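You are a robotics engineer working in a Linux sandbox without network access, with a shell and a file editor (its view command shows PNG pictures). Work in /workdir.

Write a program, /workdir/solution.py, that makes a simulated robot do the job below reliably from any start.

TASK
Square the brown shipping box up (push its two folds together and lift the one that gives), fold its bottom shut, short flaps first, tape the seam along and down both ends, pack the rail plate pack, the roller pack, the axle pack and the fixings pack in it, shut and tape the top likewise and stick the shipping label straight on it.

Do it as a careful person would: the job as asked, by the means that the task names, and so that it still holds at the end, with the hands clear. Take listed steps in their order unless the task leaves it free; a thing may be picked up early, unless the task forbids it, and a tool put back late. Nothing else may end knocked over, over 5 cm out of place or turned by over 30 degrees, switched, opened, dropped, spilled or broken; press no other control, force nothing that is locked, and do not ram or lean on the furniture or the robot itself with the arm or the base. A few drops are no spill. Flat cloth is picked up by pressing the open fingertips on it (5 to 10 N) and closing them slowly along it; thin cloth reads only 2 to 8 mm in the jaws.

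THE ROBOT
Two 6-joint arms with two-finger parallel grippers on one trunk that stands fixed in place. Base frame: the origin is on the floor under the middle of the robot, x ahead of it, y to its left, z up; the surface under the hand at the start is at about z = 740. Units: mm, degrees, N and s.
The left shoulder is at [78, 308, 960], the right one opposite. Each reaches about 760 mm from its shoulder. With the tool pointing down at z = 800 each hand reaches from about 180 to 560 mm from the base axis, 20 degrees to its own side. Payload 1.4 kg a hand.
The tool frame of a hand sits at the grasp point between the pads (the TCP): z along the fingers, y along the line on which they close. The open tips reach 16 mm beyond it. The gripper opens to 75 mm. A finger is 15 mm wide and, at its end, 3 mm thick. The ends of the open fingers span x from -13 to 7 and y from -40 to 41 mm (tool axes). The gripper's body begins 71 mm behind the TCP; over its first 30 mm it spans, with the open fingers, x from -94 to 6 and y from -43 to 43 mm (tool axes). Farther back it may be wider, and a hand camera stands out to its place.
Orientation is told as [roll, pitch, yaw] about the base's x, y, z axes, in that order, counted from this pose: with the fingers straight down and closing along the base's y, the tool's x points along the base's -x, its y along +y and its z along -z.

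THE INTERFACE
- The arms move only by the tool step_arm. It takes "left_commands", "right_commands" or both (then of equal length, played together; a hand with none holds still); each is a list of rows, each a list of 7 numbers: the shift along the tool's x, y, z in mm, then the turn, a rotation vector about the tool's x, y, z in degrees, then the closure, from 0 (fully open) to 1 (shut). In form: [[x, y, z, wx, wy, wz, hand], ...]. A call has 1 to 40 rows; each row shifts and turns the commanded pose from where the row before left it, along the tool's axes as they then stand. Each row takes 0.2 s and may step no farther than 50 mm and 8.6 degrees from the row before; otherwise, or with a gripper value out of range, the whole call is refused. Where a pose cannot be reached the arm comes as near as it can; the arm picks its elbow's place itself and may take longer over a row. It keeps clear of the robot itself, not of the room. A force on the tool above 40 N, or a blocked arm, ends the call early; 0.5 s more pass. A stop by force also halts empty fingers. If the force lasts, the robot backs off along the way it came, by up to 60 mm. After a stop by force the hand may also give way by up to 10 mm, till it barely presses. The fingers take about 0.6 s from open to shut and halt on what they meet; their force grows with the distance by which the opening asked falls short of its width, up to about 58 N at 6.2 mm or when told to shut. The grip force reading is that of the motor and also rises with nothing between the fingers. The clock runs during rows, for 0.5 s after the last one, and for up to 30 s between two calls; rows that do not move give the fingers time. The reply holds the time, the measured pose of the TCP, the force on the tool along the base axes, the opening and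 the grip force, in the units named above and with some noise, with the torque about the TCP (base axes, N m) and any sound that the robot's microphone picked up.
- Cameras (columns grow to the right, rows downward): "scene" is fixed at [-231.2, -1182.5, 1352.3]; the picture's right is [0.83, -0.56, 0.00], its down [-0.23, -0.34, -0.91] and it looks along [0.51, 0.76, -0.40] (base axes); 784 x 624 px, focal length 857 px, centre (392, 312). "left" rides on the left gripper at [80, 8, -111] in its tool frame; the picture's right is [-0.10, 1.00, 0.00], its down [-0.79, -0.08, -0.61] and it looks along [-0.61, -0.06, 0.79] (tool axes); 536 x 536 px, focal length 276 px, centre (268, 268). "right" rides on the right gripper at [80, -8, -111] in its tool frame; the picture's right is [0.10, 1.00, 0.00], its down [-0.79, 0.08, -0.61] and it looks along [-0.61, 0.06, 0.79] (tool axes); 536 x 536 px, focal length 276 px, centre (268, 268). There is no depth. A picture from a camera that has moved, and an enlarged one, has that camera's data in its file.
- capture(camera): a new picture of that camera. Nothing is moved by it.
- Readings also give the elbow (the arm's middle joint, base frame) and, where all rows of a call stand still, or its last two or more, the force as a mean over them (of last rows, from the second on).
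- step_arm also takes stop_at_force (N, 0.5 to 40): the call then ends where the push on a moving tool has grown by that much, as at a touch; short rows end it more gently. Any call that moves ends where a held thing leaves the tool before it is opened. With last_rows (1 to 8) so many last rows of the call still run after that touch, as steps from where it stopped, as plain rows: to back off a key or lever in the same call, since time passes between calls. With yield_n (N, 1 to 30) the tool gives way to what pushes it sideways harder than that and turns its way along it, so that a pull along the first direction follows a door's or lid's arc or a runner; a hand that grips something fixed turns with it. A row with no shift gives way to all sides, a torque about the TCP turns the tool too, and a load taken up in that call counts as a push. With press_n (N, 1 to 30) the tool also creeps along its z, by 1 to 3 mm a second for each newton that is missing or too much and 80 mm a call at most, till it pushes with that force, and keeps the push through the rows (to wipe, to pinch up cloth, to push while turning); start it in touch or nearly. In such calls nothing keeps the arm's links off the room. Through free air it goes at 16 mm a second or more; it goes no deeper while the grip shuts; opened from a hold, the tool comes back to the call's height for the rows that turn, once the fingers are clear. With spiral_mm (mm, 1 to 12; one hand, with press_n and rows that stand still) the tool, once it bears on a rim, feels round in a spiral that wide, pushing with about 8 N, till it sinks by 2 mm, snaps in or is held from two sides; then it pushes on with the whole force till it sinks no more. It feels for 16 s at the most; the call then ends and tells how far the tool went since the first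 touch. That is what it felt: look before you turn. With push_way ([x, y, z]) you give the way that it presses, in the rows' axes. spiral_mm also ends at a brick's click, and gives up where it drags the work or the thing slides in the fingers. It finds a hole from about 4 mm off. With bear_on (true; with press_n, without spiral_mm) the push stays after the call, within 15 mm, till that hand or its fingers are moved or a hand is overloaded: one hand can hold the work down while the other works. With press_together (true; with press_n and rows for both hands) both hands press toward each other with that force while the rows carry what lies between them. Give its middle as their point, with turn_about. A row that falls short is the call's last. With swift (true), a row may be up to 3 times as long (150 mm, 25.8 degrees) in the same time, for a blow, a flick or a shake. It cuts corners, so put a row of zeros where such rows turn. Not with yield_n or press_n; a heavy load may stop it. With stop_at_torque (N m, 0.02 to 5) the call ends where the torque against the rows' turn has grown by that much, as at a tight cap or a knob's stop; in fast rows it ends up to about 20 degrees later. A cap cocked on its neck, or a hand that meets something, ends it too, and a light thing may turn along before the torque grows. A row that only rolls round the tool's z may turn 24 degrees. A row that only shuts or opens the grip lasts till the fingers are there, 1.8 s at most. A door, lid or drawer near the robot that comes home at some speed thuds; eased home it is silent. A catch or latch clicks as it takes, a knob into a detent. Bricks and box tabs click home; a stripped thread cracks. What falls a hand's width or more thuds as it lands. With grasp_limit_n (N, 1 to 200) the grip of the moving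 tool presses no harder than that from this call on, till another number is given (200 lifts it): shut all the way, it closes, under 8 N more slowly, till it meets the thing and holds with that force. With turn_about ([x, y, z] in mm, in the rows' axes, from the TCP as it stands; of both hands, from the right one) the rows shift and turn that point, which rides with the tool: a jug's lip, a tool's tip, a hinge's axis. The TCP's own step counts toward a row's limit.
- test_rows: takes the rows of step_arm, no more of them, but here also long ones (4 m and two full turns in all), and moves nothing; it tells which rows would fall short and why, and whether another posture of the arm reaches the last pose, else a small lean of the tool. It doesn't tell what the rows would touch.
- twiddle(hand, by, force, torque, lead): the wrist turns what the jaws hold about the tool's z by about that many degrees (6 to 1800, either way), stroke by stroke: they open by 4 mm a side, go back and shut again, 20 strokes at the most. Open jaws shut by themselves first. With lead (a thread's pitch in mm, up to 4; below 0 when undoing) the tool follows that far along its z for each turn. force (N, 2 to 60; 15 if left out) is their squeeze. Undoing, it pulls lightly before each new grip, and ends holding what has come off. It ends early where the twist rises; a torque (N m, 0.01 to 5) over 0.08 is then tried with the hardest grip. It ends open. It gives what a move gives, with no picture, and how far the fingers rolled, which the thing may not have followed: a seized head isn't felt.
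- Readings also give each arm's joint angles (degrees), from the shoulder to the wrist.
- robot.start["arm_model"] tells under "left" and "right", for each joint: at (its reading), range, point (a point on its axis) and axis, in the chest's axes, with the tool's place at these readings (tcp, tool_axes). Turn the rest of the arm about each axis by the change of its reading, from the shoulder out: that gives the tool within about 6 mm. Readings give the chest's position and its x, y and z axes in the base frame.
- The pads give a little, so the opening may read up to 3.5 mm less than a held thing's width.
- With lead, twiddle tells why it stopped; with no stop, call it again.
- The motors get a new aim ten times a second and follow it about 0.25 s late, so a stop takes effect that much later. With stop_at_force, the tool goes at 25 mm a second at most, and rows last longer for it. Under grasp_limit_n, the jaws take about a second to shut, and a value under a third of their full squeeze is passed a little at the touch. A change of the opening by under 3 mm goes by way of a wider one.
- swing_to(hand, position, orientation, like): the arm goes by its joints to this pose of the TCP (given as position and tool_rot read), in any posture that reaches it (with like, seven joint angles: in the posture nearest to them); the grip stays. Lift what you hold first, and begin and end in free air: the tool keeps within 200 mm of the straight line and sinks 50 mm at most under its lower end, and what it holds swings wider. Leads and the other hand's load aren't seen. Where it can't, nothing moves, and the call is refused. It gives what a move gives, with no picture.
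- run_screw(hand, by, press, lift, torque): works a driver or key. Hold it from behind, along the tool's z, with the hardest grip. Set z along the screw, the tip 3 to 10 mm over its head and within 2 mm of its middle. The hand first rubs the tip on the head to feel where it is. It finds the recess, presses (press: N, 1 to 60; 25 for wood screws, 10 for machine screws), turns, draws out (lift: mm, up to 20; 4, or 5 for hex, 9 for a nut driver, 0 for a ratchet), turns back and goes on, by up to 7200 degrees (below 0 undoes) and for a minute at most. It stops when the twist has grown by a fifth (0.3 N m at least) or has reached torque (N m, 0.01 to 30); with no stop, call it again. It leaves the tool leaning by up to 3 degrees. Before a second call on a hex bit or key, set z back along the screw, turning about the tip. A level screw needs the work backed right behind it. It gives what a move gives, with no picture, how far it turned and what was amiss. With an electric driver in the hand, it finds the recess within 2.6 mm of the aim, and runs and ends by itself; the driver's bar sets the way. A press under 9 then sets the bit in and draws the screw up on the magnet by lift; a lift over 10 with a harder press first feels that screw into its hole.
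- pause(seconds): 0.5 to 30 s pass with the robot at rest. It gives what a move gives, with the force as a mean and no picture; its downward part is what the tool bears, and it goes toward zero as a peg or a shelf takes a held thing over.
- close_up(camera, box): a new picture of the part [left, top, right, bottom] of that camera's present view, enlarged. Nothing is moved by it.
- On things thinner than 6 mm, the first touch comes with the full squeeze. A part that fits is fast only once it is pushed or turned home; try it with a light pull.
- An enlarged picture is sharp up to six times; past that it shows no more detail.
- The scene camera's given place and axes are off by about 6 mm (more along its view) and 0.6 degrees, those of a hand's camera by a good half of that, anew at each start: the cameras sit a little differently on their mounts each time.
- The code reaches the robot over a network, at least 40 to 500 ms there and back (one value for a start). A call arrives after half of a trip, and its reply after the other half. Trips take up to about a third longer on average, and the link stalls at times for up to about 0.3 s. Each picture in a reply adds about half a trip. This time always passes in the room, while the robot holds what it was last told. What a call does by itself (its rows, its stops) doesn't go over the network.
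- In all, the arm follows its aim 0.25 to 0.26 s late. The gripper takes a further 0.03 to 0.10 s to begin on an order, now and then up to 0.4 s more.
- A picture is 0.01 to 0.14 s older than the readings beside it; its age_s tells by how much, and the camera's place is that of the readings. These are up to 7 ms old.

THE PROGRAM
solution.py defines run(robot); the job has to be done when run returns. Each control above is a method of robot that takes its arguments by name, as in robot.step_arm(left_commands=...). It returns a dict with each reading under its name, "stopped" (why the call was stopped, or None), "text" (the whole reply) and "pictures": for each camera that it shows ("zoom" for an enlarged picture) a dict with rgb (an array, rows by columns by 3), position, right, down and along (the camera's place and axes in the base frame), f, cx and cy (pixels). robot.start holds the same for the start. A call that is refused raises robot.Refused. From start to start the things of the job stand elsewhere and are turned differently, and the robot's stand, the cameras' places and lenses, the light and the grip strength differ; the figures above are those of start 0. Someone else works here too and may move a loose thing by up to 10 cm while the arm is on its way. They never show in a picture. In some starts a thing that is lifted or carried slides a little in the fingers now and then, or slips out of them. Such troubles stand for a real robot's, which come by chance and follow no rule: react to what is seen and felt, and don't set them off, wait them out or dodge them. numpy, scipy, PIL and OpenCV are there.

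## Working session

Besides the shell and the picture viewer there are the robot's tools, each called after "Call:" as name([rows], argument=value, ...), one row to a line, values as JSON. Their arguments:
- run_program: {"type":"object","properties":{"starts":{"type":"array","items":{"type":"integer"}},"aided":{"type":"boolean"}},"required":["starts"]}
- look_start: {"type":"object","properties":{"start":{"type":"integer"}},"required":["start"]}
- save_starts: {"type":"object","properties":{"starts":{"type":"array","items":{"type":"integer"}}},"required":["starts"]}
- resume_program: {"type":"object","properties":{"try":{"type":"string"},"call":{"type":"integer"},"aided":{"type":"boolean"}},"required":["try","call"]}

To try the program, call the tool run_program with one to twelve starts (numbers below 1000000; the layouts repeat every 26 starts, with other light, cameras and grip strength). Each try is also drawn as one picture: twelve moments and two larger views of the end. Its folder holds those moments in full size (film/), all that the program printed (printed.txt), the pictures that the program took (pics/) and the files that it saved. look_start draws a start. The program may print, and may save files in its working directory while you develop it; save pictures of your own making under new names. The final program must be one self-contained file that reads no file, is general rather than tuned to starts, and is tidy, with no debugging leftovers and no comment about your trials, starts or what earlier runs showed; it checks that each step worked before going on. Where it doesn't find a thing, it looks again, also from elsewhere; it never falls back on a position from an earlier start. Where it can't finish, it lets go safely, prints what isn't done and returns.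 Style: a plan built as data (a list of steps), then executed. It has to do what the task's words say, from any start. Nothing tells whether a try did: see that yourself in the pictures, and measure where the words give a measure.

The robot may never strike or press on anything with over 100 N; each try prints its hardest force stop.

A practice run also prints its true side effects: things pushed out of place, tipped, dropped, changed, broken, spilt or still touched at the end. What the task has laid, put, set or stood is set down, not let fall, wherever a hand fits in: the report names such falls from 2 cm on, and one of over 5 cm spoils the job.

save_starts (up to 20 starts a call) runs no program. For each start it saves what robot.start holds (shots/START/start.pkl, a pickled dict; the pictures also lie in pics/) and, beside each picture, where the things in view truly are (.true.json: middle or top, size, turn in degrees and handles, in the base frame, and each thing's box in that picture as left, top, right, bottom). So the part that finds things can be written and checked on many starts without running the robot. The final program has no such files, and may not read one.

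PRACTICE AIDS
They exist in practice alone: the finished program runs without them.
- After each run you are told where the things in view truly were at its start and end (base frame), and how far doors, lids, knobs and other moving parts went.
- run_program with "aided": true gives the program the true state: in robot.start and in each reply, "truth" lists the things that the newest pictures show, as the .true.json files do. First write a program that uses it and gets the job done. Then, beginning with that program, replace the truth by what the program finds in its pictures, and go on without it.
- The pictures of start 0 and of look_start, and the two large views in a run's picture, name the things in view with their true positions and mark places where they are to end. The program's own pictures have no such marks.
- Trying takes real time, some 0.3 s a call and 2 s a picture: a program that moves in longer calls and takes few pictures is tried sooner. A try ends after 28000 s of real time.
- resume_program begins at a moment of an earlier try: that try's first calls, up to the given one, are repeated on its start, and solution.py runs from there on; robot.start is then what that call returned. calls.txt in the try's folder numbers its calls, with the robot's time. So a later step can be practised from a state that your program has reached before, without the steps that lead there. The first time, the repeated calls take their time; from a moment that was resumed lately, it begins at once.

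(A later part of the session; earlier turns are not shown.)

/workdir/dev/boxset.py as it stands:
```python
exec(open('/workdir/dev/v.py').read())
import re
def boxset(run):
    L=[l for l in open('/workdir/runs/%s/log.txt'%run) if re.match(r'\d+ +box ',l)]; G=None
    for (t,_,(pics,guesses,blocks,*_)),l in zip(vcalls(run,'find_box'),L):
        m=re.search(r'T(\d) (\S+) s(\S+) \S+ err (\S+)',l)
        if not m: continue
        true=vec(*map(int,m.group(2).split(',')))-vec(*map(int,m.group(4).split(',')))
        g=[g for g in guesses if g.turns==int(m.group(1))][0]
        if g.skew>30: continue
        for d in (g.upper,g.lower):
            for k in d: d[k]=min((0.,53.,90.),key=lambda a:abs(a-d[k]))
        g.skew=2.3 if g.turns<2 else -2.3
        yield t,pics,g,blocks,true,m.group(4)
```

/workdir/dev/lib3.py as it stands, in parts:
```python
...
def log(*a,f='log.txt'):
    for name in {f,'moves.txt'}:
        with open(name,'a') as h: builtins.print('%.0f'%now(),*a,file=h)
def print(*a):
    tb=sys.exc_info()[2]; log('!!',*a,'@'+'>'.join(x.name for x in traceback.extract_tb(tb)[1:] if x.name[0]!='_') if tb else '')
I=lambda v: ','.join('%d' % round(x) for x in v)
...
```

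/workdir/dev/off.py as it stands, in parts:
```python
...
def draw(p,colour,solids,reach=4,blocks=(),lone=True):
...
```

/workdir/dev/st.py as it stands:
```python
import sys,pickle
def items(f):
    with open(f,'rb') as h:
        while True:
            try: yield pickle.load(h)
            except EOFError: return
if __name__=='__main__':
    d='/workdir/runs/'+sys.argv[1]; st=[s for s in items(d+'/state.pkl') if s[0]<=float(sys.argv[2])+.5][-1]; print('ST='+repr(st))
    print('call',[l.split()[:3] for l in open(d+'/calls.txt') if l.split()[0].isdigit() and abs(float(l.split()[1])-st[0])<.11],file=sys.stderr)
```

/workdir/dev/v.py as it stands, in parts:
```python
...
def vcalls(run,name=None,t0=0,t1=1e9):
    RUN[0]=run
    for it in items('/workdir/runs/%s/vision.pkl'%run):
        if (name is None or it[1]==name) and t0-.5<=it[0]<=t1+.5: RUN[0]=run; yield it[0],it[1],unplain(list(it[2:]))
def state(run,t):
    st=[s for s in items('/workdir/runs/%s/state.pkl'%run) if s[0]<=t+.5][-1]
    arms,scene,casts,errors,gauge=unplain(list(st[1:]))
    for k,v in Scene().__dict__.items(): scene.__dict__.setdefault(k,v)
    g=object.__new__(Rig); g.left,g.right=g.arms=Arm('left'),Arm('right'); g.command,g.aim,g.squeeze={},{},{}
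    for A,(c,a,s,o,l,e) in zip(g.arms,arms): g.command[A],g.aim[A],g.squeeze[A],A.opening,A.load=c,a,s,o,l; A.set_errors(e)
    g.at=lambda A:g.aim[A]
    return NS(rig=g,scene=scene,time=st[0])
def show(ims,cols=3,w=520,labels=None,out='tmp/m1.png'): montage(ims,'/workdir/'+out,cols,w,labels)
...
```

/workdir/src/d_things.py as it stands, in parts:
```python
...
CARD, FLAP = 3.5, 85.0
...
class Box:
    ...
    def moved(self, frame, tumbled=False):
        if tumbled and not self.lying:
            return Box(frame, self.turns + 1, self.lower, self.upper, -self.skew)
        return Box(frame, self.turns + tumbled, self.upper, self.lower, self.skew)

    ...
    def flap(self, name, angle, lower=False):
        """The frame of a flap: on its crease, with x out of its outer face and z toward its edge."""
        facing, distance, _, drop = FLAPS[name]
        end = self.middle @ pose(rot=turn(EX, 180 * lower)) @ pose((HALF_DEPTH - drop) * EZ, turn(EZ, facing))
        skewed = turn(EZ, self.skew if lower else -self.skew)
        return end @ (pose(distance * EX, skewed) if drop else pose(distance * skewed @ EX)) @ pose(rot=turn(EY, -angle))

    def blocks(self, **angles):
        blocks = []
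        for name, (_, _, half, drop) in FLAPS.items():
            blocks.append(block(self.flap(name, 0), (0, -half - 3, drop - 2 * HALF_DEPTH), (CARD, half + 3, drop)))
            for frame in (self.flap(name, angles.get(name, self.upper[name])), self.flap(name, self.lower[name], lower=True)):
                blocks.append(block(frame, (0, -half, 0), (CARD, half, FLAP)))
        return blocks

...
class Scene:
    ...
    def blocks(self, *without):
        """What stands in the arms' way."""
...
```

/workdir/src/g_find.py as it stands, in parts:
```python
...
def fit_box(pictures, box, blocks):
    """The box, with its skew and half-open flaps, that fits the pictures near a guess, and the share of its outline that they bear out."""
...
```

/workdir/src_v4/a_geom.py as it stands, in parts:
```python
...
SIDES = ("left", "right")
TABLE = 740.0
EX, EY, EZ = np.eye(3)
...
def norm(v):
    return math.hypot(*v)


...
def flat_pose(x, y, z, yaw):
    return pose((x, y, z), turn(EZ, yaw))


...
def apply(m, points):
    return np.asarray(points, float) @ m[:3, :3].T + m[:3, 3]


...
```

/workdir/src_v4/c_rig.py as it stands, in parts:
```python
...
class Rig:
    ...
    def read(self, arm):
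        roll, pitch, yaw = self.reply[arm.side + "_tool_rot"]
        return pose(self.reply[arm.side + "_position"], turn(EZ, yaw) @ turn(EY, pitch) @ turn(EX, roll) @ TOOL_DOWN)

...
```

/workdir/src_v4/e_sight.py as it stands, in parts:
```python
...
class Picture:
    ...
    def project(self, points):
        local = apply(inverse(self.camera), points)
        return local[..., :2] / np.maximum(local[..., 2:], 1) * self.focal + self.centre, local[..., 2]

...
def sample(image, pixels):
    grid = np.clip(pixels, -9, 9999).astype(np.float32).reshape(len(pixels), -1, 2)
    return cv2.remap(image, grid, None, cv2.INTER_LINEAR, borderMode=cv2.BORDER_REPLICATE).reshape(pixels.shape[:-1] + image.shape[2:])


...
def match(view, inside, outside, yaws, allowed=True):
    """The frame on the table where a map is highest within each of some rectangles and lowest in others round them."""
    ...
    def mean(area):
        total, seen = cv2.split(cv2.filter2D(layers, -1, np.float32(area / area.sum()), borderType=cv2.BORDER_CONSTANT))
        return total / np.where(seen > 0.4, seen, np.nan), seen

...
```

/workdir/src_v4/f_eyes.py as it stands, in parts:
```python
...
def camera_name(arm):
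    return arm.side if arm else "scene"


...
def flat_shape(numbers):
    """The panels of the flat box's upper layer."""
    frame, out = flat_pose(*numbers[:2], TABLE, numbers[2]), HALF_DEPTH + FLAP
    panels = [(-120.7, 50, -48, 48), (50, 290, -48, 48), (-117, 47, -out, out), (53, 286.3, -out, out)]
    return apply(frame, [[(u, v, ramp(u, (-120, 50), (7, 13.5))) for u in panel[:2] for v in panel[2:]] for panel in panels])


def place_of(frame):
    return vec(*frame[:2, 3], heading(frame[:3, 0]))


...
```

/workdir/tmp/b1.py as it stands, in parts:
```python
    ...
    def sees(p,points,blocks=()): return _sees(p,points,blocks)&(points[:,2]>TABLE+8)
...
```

View /workdir/tmp/m1.png

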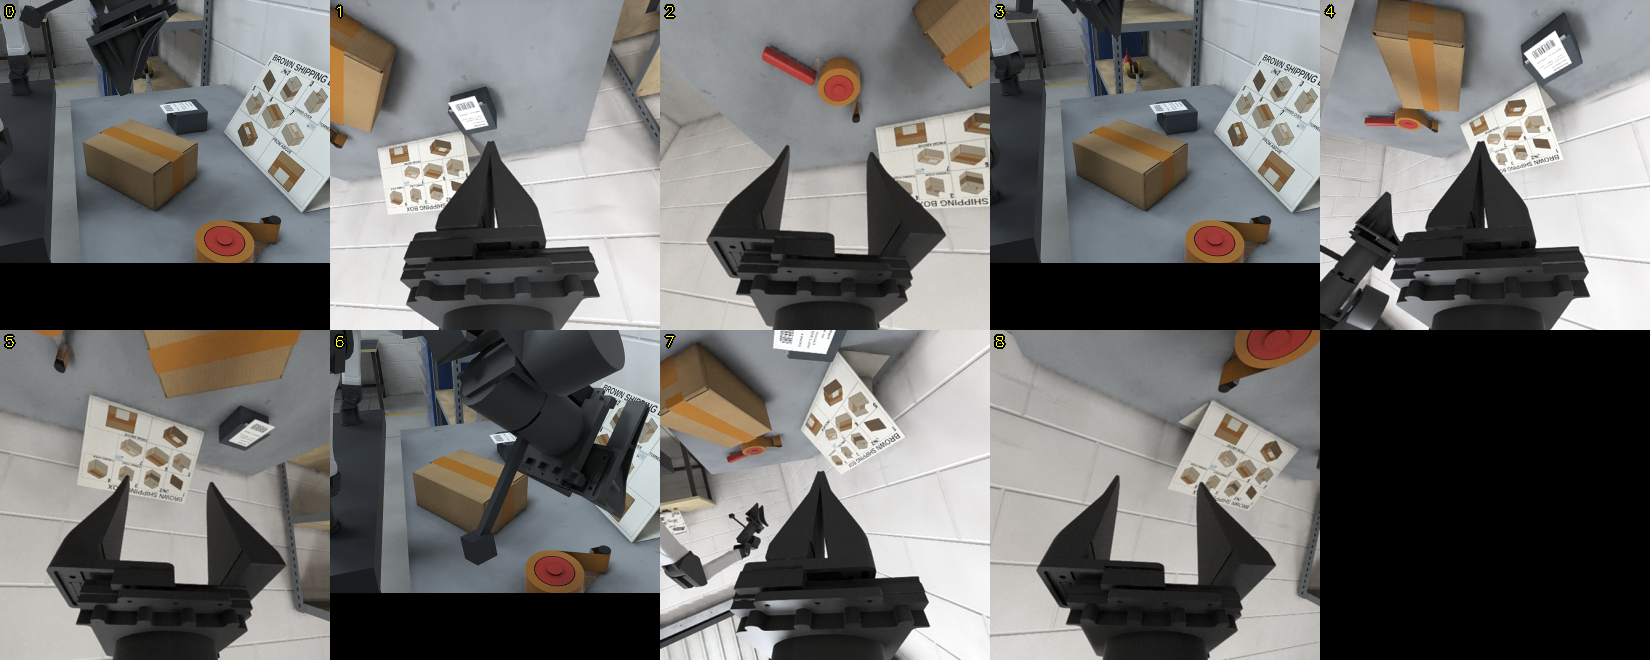

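```bash
cd /workdir && cat > dev/strokes.py <<'E'
# compact print of tape strokes: python3 dev/strokes.py RUNGLOB FROM TO (indices in the stroke)
import sys,glob,re
a,b=(int(x) if x!='_' else None for x in sys.argv[2:4])
for d in sorted(glob.glob('/workdir/runs/%s*'%sys.argv[1])):
    S=[]
    for l in open(d+'/moves.txt'):
        if '== tape_seam' in l: S.append([])
        m=re.match(r'(\d+) roll R (\S+) F(\S+)',l)
        if m: S[-1].append((m.group(1),m.group(2)+('*' if 'rip' in l else '')+('S' if 'snap' in l else '')))
        elif S and S[-1] and 'snap' in l: S[-1][-1]=(S[-1][-1][0],S[-1][-1][1]+' S')
    for s in S:
        if s: print(d[-3:],s[0][0],' '.join(x[1] for x in s[a:b]))
E
python3 dev/strokes.py 060 -8 _; python3 dev/strokes.py 058 -8 _; echo; python3 dev/strokes.py 060 1 9
```

```text
t36 397 -68,-3,196* -103,-2,196* -125,-1,196* -145,2,182 -139,2,183 -135,1,185* -135,-2,163* -134,-1,140* S
t36 825 -69,-5,113* -102,-1,113* -143,2,97* -149,2,98 -141,3,99 -128,-6,109* -127,2,109 -128,7,106
t36 940 -71,-5,112* -104,-1,113* -145,1,95* -149,2,98 -141,1,99 -127,-5,109* -127,2,108 -128,7,106
t36 1055 -70,-5,112* -104,0,113* -144,2,95* -151,3,100 -141,0,99 -126,-6,110* -81,-22,113* -58,-22,109 S
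t36 1171 -69,-3,112* -104,-1,113* -141,2,96* -149,2,98 -141,3,99 -127,-5,110* -127,0,108 -128,9,106
t40 450 -70,-6,195* -101,-3,195* -122,-2,195* -140,2,186 -141,5,184 -132,0,189* -131,3,188 -135,-2,136* S
t52 430 -70,-4,198* -103,-3,198* -121,-1,198* -143,1,186 -139,2,182 -122,-7,186* -122,-6,166* -122,-3,142*
t52 852 -69,-4,115* -102,-3,115* -123,0,115* -144,1,100 -139,3,98 -134,-1,97* -134,-1,78* -134,-1,54* S
t53 407 -69,-3,196* -101,-1,197* -124,0,196* -143,0,182 -140,4,181* -133,-1,180 -133,-3,160* -133,-1,138*
t53 896 -69,-3,113* -104,-1,113* -128,0,113* -146,0,98 -141,3,97 -137,0,96* -137,-2,77* -137,-1,55* S
t53 1004 -66,-4,113* -101,-2,113* -142,3,98* -147,1,97 -138,1,98 -126,-5,107* -126,0,106 -127,7,104
t53 1118 104,5,125* 99,5,125 79,6,125* 48,5,125* 7,0,124* -34,-2,122* -70,-5,120 -80,-6,118
t53 1208 -71,-2,112* -104,-3,113* -142,0,93* -148,1,95 -139,0,97 -134,-5,95* -134,-2,77* -134,-2,53* S
t31 458 -69,-4,199* -100,-4,200* -121,-2,199* -143,2,186 -140,3,181 -135,0,181* -135,-1,162* -135,-1,139* S
t32 408 -70,-3,197* -101,-2,198* -122,-1,197* -141,1,183 -138,3,183 -121,-7,186 -121,-4,165* -121,-4,142* S
t33 458 -71,-4,201* -99,-6,201* -116,-4,200* -143,2,187 -141,6,183 -136,2,185* -136,-1,164* -136,-2,141* S
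t34 600 -69,-5,199* -99,-4,199* -117,-3,199* -143,3,186 -139,4,181 -129,-2,184* -129,-3,162* -129,-1,140* S
t35 480 -68,-4,197* -101,-2,198* -123,0,197* -143,1,183 -139,3,183 -134,-1,181* -134,-3,162* -133,-3,140* S

t36 397 144,0,137 122,-5,138* 121,-4,155* 122,-2,177* 117,-1,194* 64,-13,208 107,7,198 96,2,199
t36 825 141,-1,56 121,-4,55* 122,-2,73* 122,-2,97* 66,-12,120* 105,7,115 92,3,115 60,-2,116*
t36 940 143,0,55 122,-5,56* 121,-2,74* 122,-2,98* 71,-11,120* 103,6,115* 91,0,115 59,0,115*
t36 1055 143,-1,55 121,-3,56* 121,-2,75* 121,-2,99* 65,-15,123* 102,5,115*S 91,3,116 56,-3,116*
t36 1171 141,0,55 121,-4,57* 121,-2,75* 121,-1,97* 63,-13,121* 101,7,115 87,2,116* 56,-1,116*
t40 450 146,0,138 120,-6,138 120,-2,155* 120,-3,177* 116,0,195* 64,-14,205 106,7,198 98,3,199
t52 430 145,0,137 125,-6,139* 125,-3,154* 125,-3,176* 124,0,191* 60,-19,205 106,8,198 95,3,199
t52 852 143,0,54 124,-4,53*S 124,-5,73*S 124,-4,93* 115,0,116* 107,1,116 95,0,116 63,-1,116*
t53 407 145,0,136 122,-4,137* 122,-2,156* 122,-2,177* 117,-2,195* 65,-15,203 108,7,197* 97,2,198
t53 896 143,0,54 122,-5,55*S 122,-3,73*S 121,-3,96* 114,-2,114* 107,1,116 90,0,116 63,0,116*
t53 1004 145,-2,55 125,-5,55* 125,-2,74* 125,-2,96* 86,-9,119* 107,3,115 95,0,115 64,-2,115*
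t53 1118 145,0,57 125,-5,57 125,-4,76 125,-3,98 125,-2,111 118,-1,124 104,5,125* 99,5,125
t53 1208 141,-2,48 125,-4,49* 125,-3,68*S 125,-3,90* 124,-1,104 68,-14,121* 105,10,113*S 94,3,114*
```

```bash
cd /workdir && awk '$1>=600 && $1<=1120' runs/060_start53/log.txt | grep -v " box \|see_" | cut -c1-110 | head -70; cat > tmp/p1.py <<'E'
exec(open('/workdir/dev/v.py').read())
t,_,(pics,box)=list(vcalls('060_start53','taped',1050,1085))[-1]
ims=[pics[i].raw[...,::-1] for i in (0,4,7)]
t,_,(pics,box)=list(vcalls('060_start52','taped',880,1085))[-1]
ims+=[pics[i].raw[...,::-1] for i in (4,)]
show(ims,4,410)
E
python3 tmp/p1.py
```

```text
611 == centre_in_box roller (865)
611   choose left 1 10,16,-3,-8,-7
611   lies roll -4,0,-1 q0.90/1.1
611 == put_in_box axle (867)
618   pack 3 axle 535,365,8 err 7,2,0 q0.20/3.5
627 !! Trouble: the fingers have missed the axle pack @put_in_box>take_pack
627 == let_go (882)
635 == look_again (887)
635   gun 3 600,-438,41 err 1,1,0 q0.98/1.3
635   pack 3 axle 566,267,9 err 6,-2,-1 q0.91/2.0
635   pack 3 fixi 463,274,-80 err 5,-1,-1 q0.95/2.0
635 == put_in_box axle (892)
642   pack 2 axle 565,270,10 err 5,2,0 q1.00/1.2
653   in_hand  axle -1,0,0 0,1,0
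660   pack 2 axle 379,364,12 err 4,1,0 q1.00/1.5
664   pack 2 axle 379,364,12 err 3,1,0 q1.00/1.3
672 !! Trouble: stopped in row 4 (left hand): the held thing left the tool; the commanded pose is now the meas
672 == let_go (929)
680 == look_again (934)
680   gun 3 600,-438,41 err 0,1,0 q0.97/1.3
680   pack 3 axle 406,369,11 err 5,0,0 q1.00/1.3
680   pack 3 fixi 463,274,-80 err 5,-1,-1 q0.89/2.0
680 == put_in_box axle (939)
688   pack 2 axle 405,371,11 err 3,1,0 q1.00/1.3
701   in_hand  axle -1,0,0 0,0,0
712 == centre_in_box axle (975)
712   lies axle 3,0,0 q0.82/1.4
725   lies axle -1,-1,1 q0.82/1.4
725 == put_in_box fixings (989)
730   pack 3 fixi 461,273,-80 err 2,-3,-1 q1.00/1.3
742   in_hand  fixi 0,-1,0 0,-1,0
752 == centre_in_box fixings (1023)
752   lies fixi 0,2,0 q0.97/1.3
752 == fold_short_flaps (1024)
782 == set_box_askew (1063)
802 == fold_long_flaps (1088)
868 == tape_seam (1171)
872   gun 2 602,-440,40 err 2,-1,-1 q0.90/1.4
880   pin 28 -67,72,26,-47,11
894   in_hand  gun -5,0,-1 0,1,0
946 !! sound travel heard: thud
946 !! Trouble: stopped in row 29 (right hand): the held thing left the tool; the commanded pose is now the me
946 == let_go (1295)
955 == look_again (1302)
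955   gun 3 759,-613,14  q0.86/1.8
955 == tape_seam (1305)
959   gun 2 762,-617,14 err 3,0,0 q0.69/2.0
972   gun 1 592,-439,41 err 2,0,0 q0.97/2.1
979   gun 1 593,-438,41 err 3,1,0 q1.00/1.5
987   pin 27 -90,73,50,-35,-86
1002   in_hand  gun 0,0,-1 0,0,0
1063   gun 2 589,-439,41 err 2,0,0 q0.96/1.4
1063   taped 0 False
1063   taped 3 False
1072   taped 3 False
1076   taped 6 False
1081   taped 9 False
1081 !! Trouble: the tape does not run along the whole seam and down both ends @tape_seam
1081 == let_go (1493)
1088 == look_again (1497)
1088   gun 3 588,-437,41 err 1,2,0 q0.98/1.2
1088 == tape_seam (1501)
1093   gun 1 589,-440,41 err 2,-1,0 q0.96/1.5
1100   pin 27 -90,76,50,-33,-86
1115   in_hand  gun -5,0,-2 0,34,0
```

View /workdir/tmp/m1.png

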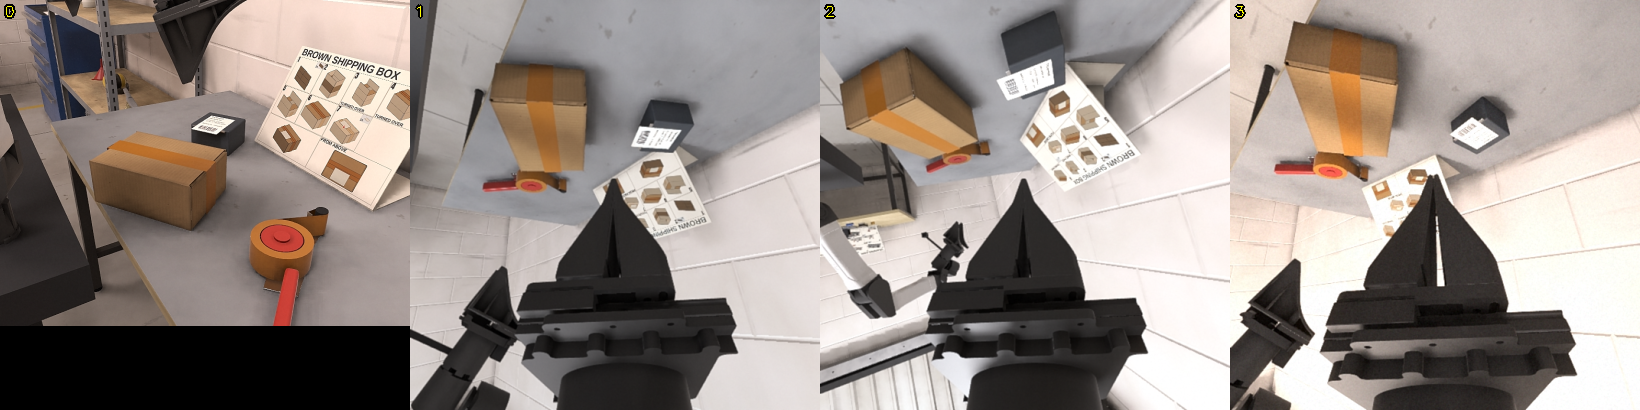

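```bash
cd /workdir && cat > tmp/p2.py <<'E'
exec(open('/workdir/dev/v.py').read())
for run in ('060_start53','060_start36','060_start52','060_start40','058_start31','058_start32','058_start34','058_start35'):
  for t,_,(pics,box) in vcalls(run,'taped'):
    if len(pics)!=6: continue
    stretches = [(box.frame, [(u * end, 0, box.top + 2) for u in range(10, 115, 8)]) for end in (1, -1)]
    stretches += [(box.flap(side, 0), [(CARD + 1, 0, -down) for down in range(4, 30, 3)]) for side in SIDES]
    out=[]
    for frame,line in stretches:
        r=[]
        for p in pics:
            points = apply(frame, [np.add(line, v * EY) for v in (-45, -11, 11, 45)])
            seen = p.sees(points.reshape(-1, 3), box.blocks(far=90, near=90)).reshape(4, -1).all(axis=0)
            shades = np.log(sample(p.rgb, p.project(points)[0]) + 5)
            d=np.linalg.norm(shades[1:3] - shades[::3].mean(axis=0), axis=2).min(axis=0)
            key=shades@(1,0,-1); k=(key[1:3]-key[::3].mean(axis=0)).min(axis=0)
            if seen.mean()>.65: r.append('%s%d/%d'%(camera_name(p.arm)[0],100*np.percentile(d[seen],30),100*np.percentile(k[seen],30)))
        out.append(','.join(r))
    print(run[-2:],int(t),' | '.join(out))
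E
python3 tmp/p2.py
```

```text
53 486 s42/49,s35/40,l29/29,r48/45 | s64/67,s58/62,l33/40,r43/49 | l54/58 | s18/4,s16/6
53 1075 s55/54,s56/58,l48/49,r52/54 | s72/76,s63/66,l49/51 | l53/57 | s14/19,s12/16
53 1282 s52/54,s54/58,l48/47,r50/54 | s76/77,s72/72,l45/50 | l51/57 | s12/16,s11/15
36 473 s62/66,s61/58,l29/29,r44/45 | s59/62,l37/45,r45/51 | l50/55 | s30/38,s33/41
36 898 s68/69,s68/70,l45/48 | s72/75,s68/70,l50/54 | l3/0 | s36/40,s32/35
36 1013 s66/67,s68/69,l46/47 | s74/76,s68/70,l47/53 | l2/1 | s36/39,s33/36
36 1130 s69/70,s68/70,l48/48 | s72/75,s67/70,l48/52 | l4/3 | s37/39,s33/36
36 1244 s68/68,s69/70,l47/48 | s72/75,s70/71,l50/55 | l3/1 | s38/40,s35/36
52 510 s35/36,s40/36,l30/29,r47/44 | s40/40,s32/37,l30/31,r37/43 | l54/58 | s17/22,s18/25
52 924 s67/68,s67/69,l47/48 | s64/68,s54/56,l47/49 | l40/47 | s40/44,s32/36
34 696 s24/27,s26/26,l33/32,r47/44 | s52/52,s40/43,l35/40 | l52/58 | s47/-10,s40/-7
```

```bash
cd /workdir && cat > tmp/p3.py <<'E'
exec(open('/workdir/dev/v.py').read())
run=sys.argv[1]
t,_,(pics,*_)=next(vcalls(run,'find_feeder')); flat=state(run,t+15).scene.box.base
ims=[draw(p,'card',flat_shape(place_of(flat)),3,lone=False) for p in pics[:15]]
show(ims,5,330)
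E
python3 tmp/p3.py 060_start30
```

```text
Traceback (most recent call last):
  File "/workdir/tmp/p3.py", line 3, in <module>
    t,_,(pics,*_)=next(vcalls(run,'find_feeder')); flat=state(run,t+15).scene.box.base
                                                        ^^^^^^^^^^^^^^^^^^^^^^^^^^^^^^
AttributeError: 'NoneType' object has no attribute 'base'
```

View /workdir/tmp/m1.png

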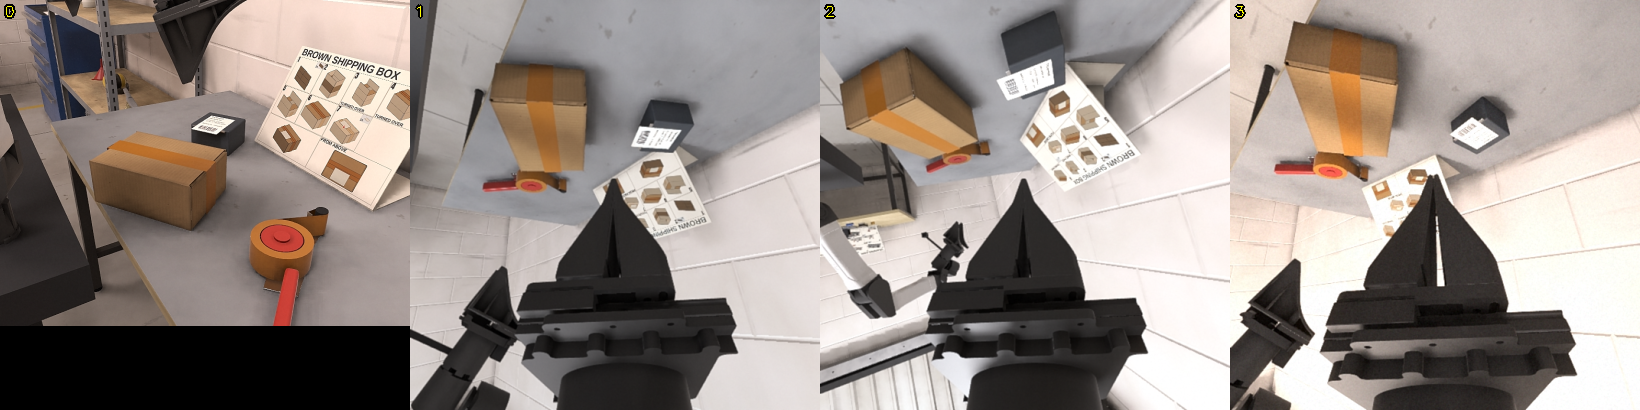

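```bash
cd /workdir && sed -i 's/state(run,t+15)/state(run,t+40)/' tmp/p3.py && rm tmp/m1.png && python3 tmp/p3.py 060_start30
```

```text
(no output)
```

View /workdir/tmp/m1.png

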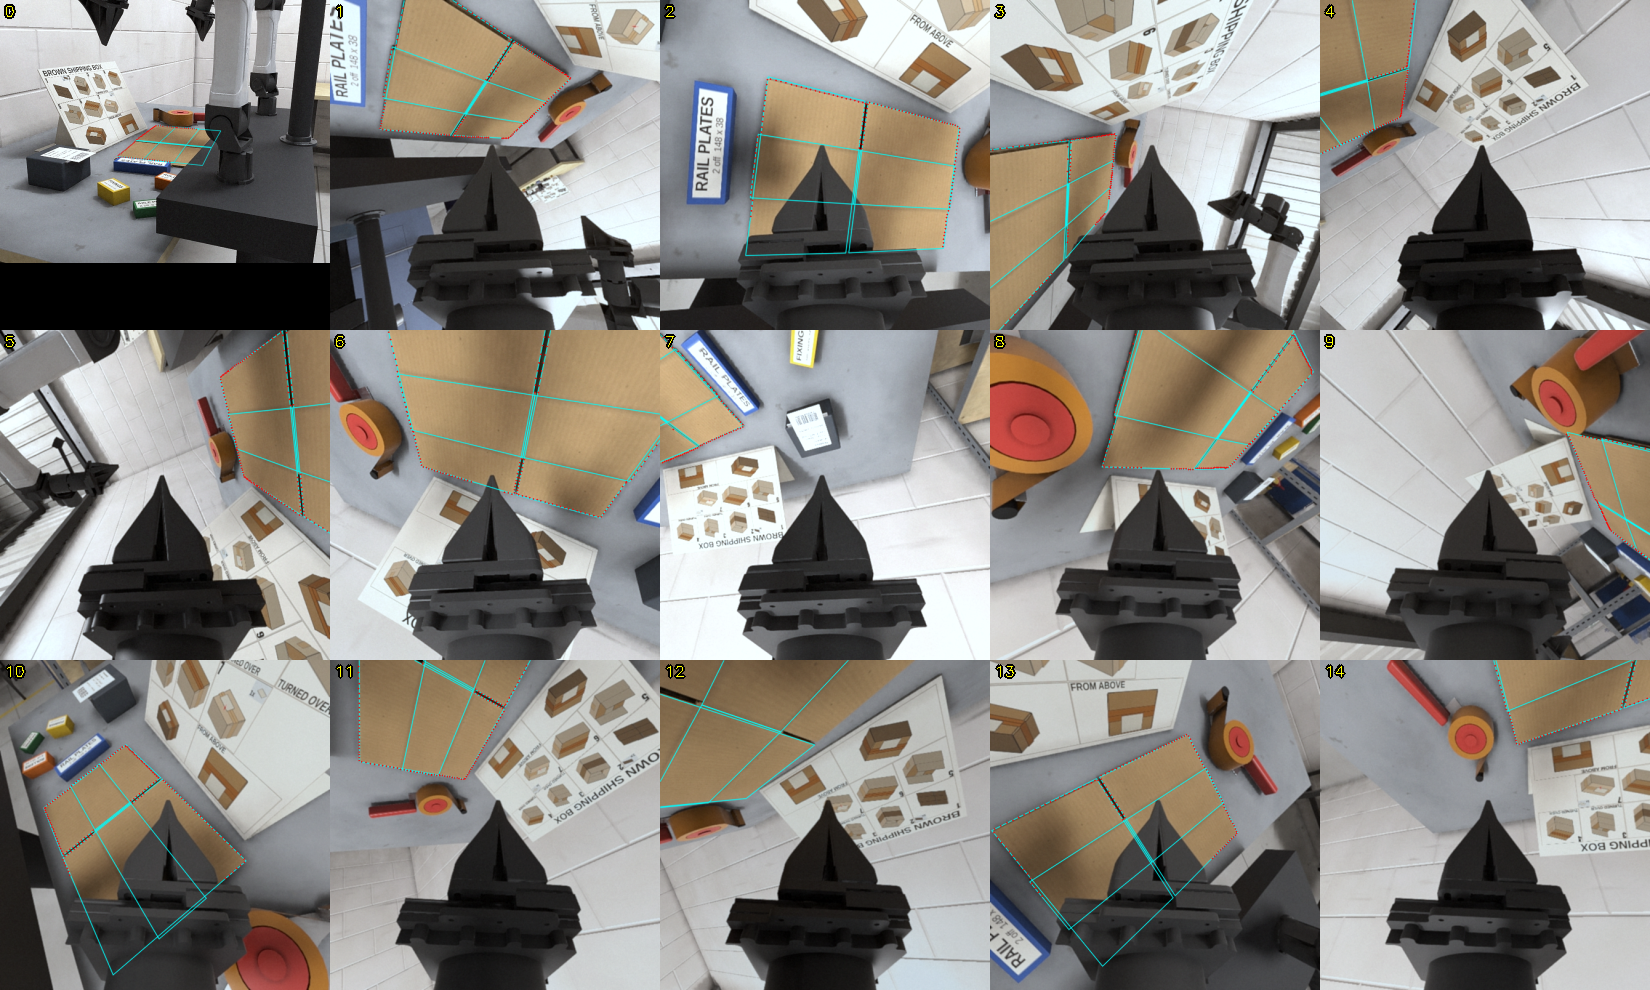

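```bash
cd /workdir && python3 - <<'E'
import json,glob
for n in range(26):
    f=glob.glob('/workdir/shots/%d/pics/*scene.json'%n)
    if f: print(n,[round(v) for v in json.load(open(f[0]))['position']],end='; ')
E
cat > dev/boxeval.py <<'E'
exec(open('/workdir/dev/boxset.py').read())
if os.environ.get('X'): exec(os.environ['X'])
ALL=[]
for run in sys.argv[1:]:
    out=[];E=[]
    for t,pics,g,blocks_,true,old in boxset(run):
        if t>900: break
        g=g.moved(flat_pose(true[0]+4,true[1]-4,TABLE,true[2]+2)); g.skew=0
        b,borne=fit_box(pics,g,blocks_); e=place_of(b.frame)-true
        E.append([*e,borne,getattr(b,'unsure',0),t,g.turns]); out.append(''.join(camera_name(p.arm)[0] for p in pics))
    E=np.array(E); m=np.median(E[:,:3],axis=0); E[:,:2]-=m[:2]; ALL.append(E)
    print(run[-2:],len(E),'med',I(m),'rms',np.sqrt((E[:,:3]**2).mean(0)),' '.join('%d:T%d%s(%s q%.2f u%.1f)'%(e[5],e[6],o,I(e[:3]),e[3],e[4]) for e,o in zip(E,out) if max(abs(e[:3]))>5.5 or e[3]<.7)[:420])
E=np.vstack(ALL); print('ALL rms',np.sqrt((E[:,:3]**2).mean(0)).round(2).tolist(),'unsure pct',np.percentile(E[:,4],(50,90,99)))
E
python3 dev/boxeval.py 060_start30 060_start41 060_start37 060_start52 > tmp/o1.txt & python3 dev/boxeval.py 060_start36 060_start40 060_start53 > tmp/o2.txt; wait; cat tmp/o1.txt tmp/o2.txt
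```

```text
0 [-231, -1182, 1352]; 1 [8, -814, 1191]; 2 [34, -847, 1077]; 3 [-60, -822, 1282]; 4 [114, -106, 1803]; 5 [-152, -1213, 1224]; 6 [-93, -1582, 1346]; 7 [306, -973, 1264]; 8 [138, -936, 1265]; 9 [20, -837, 1212]; 10 [161, -870, 1246]; 11 [156, -812, 1225]; 12 [-428, 832, 1387]; 13 [3, 741, 1171]; 14 [29, -814, 1243]; 15 [460, 833, 1186]; 16 [-71, -850, 1155]; 17 [56, -797, 1170]; 18 [46, -834, 1246]; 19 [36, -839, 1164]; 20 [66, -898, 1204]; 21 [228, -862, 1127]; 22 [-94, -775, 1194]; 23 [246, -1016, 1129]; 24 [-50, -841, 1118]; 25 [-11, -1632, 1424]; 30 6 med 3,0,0 rms [7.1 8.  1.2] 305:T0sl(16,-9,2 q0.00 u0.0) 338:T1slrslr(-4,-2,1 q0.55 u0.0) 348:T1slr(-4,12,0 q0.54 u0.0) 407:T1slr(3,-12,-1 q0.58 u0.0) 439:T1slr(-3,2,0 q0.61 u0.0)
41 21 med 3,2,1 rms [2.2 4.2 1. ] 211:T0slr(-2,2,2 q0.00 u0.0) 225:T1slr(2,-7,1 q0.85 u0.0) 236:T1slr(-2,1,-2 q0.62 u0.0) 246:T1slr(4,-10,0 q0.82 u0.0) 261:T1slr(-2,0,-1 q0.62 u0.0) 270:T1slr(3,-9,1 q0.82 u0.0) 285:T1slr(-1,1,-1 q0.67 u0.0) 295:T1slr(3,-10,1 q0.84 u0.0) 310:T1slr(-1,1,-1 q0.67 u0.0) 333:T1slr(-2,0,0 q0.56 u0.0)
37 12 med 2,2,0 rms [1.5 3.4 1. ] 236:T1sl(-2,-8,-1 q0.81 u0.0) 248:T1slr(1,1,0 q0.63 u0.0) 258:T1slr(-1,-7,-2 q0.85 u0.0) 272:T1slr(1,1,-1 q0.62 u0.0) 295:T1slr(-2,-1,1 q0.68 u0.0) 428:T1slr(0,1,0 q0.63 u0.0)
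52 34 med 1,-1,0 rms [2.2 2.3 1. ] 245:T0sl(10,2,-5 q0.76 u0.0) 295:T1slr(1,0,0 q0.67 u0.0) 427:T1sl(-1,-2,-1 q0.66 u0.0) 849:T3sl(0,-2,0 q0.62 u0.0)
ALL rms [2.87, 3.85, 1.02] unsure pct [0. 0. 0.]
36 33 med 0,0,0 rms [1.5 2.8 0.8] 241:T1slr(2,6,0 q0.72 u0.0) 264:T1slr(0,0,0 q0.67 u0.0)
40 35 med 1,-1,0 rms [1.9 2.9 1.2] 235:T1slr(-2,-1,2 q0.67 u0.0) 257:T1slr(-1,-1,1 q0.67 u0.0) 341:T1slr(3,3,-1 q0.64 u0.0) 357:T1sr(3,4,-2 q0.63 u0.0) 447:T1sl(-2,-2,-3 q0.67 u0.0) 579:T3sl(3,2,-4 q0.66 u0.0) 601:T3slr(0,4,1 q0.58 u0.0) 614:T3l(1,-2,0 q0.61 u0.0) 647:T3l(4,-4,-1 q0.66 u0.0) 701:T3l(1,-4,1 q0.68 u0.0) 719:T3slr(0,5,1 q0.63 u0.0) 731:T3l(2,-1,1 q0.64 u0.0) 750:T3slr(2,6,0 q0.92 u0.0) 760:T3slr(-2,0,-1 q0.68 u0.0) 803:T3slr(-1,-1,0 q0.6
53 35 med 3,0,0 rms [1.5 3.1 1. ] 245:T1sl(-1,-8,0 q0.91 u0.0) 256:T1slr(2,4,0 q0.66 u0.0) 278:T1slr(1,1,0 q0.59 u0.0) 404:T1sl(-2,-3,-2 q0.62 u0.0) 472:T1sl(-2,-2,-1 q0.69 u0.0) 546:T3sl(0,2,0 q0.65 u0.0) 568:T3slr(-1,4,-1 q0.58 u0.0) 701:T3slr(0,4,-2 q0.69 u0.0) 759:T3slr(2,1,-1 q0.68 u0.0) 893:T3sl(-5,2,-2 q0.50 u0.0)
ALL rms [1.64, 2.97, 1.02] unsure pct [0. 0. 0.]
```

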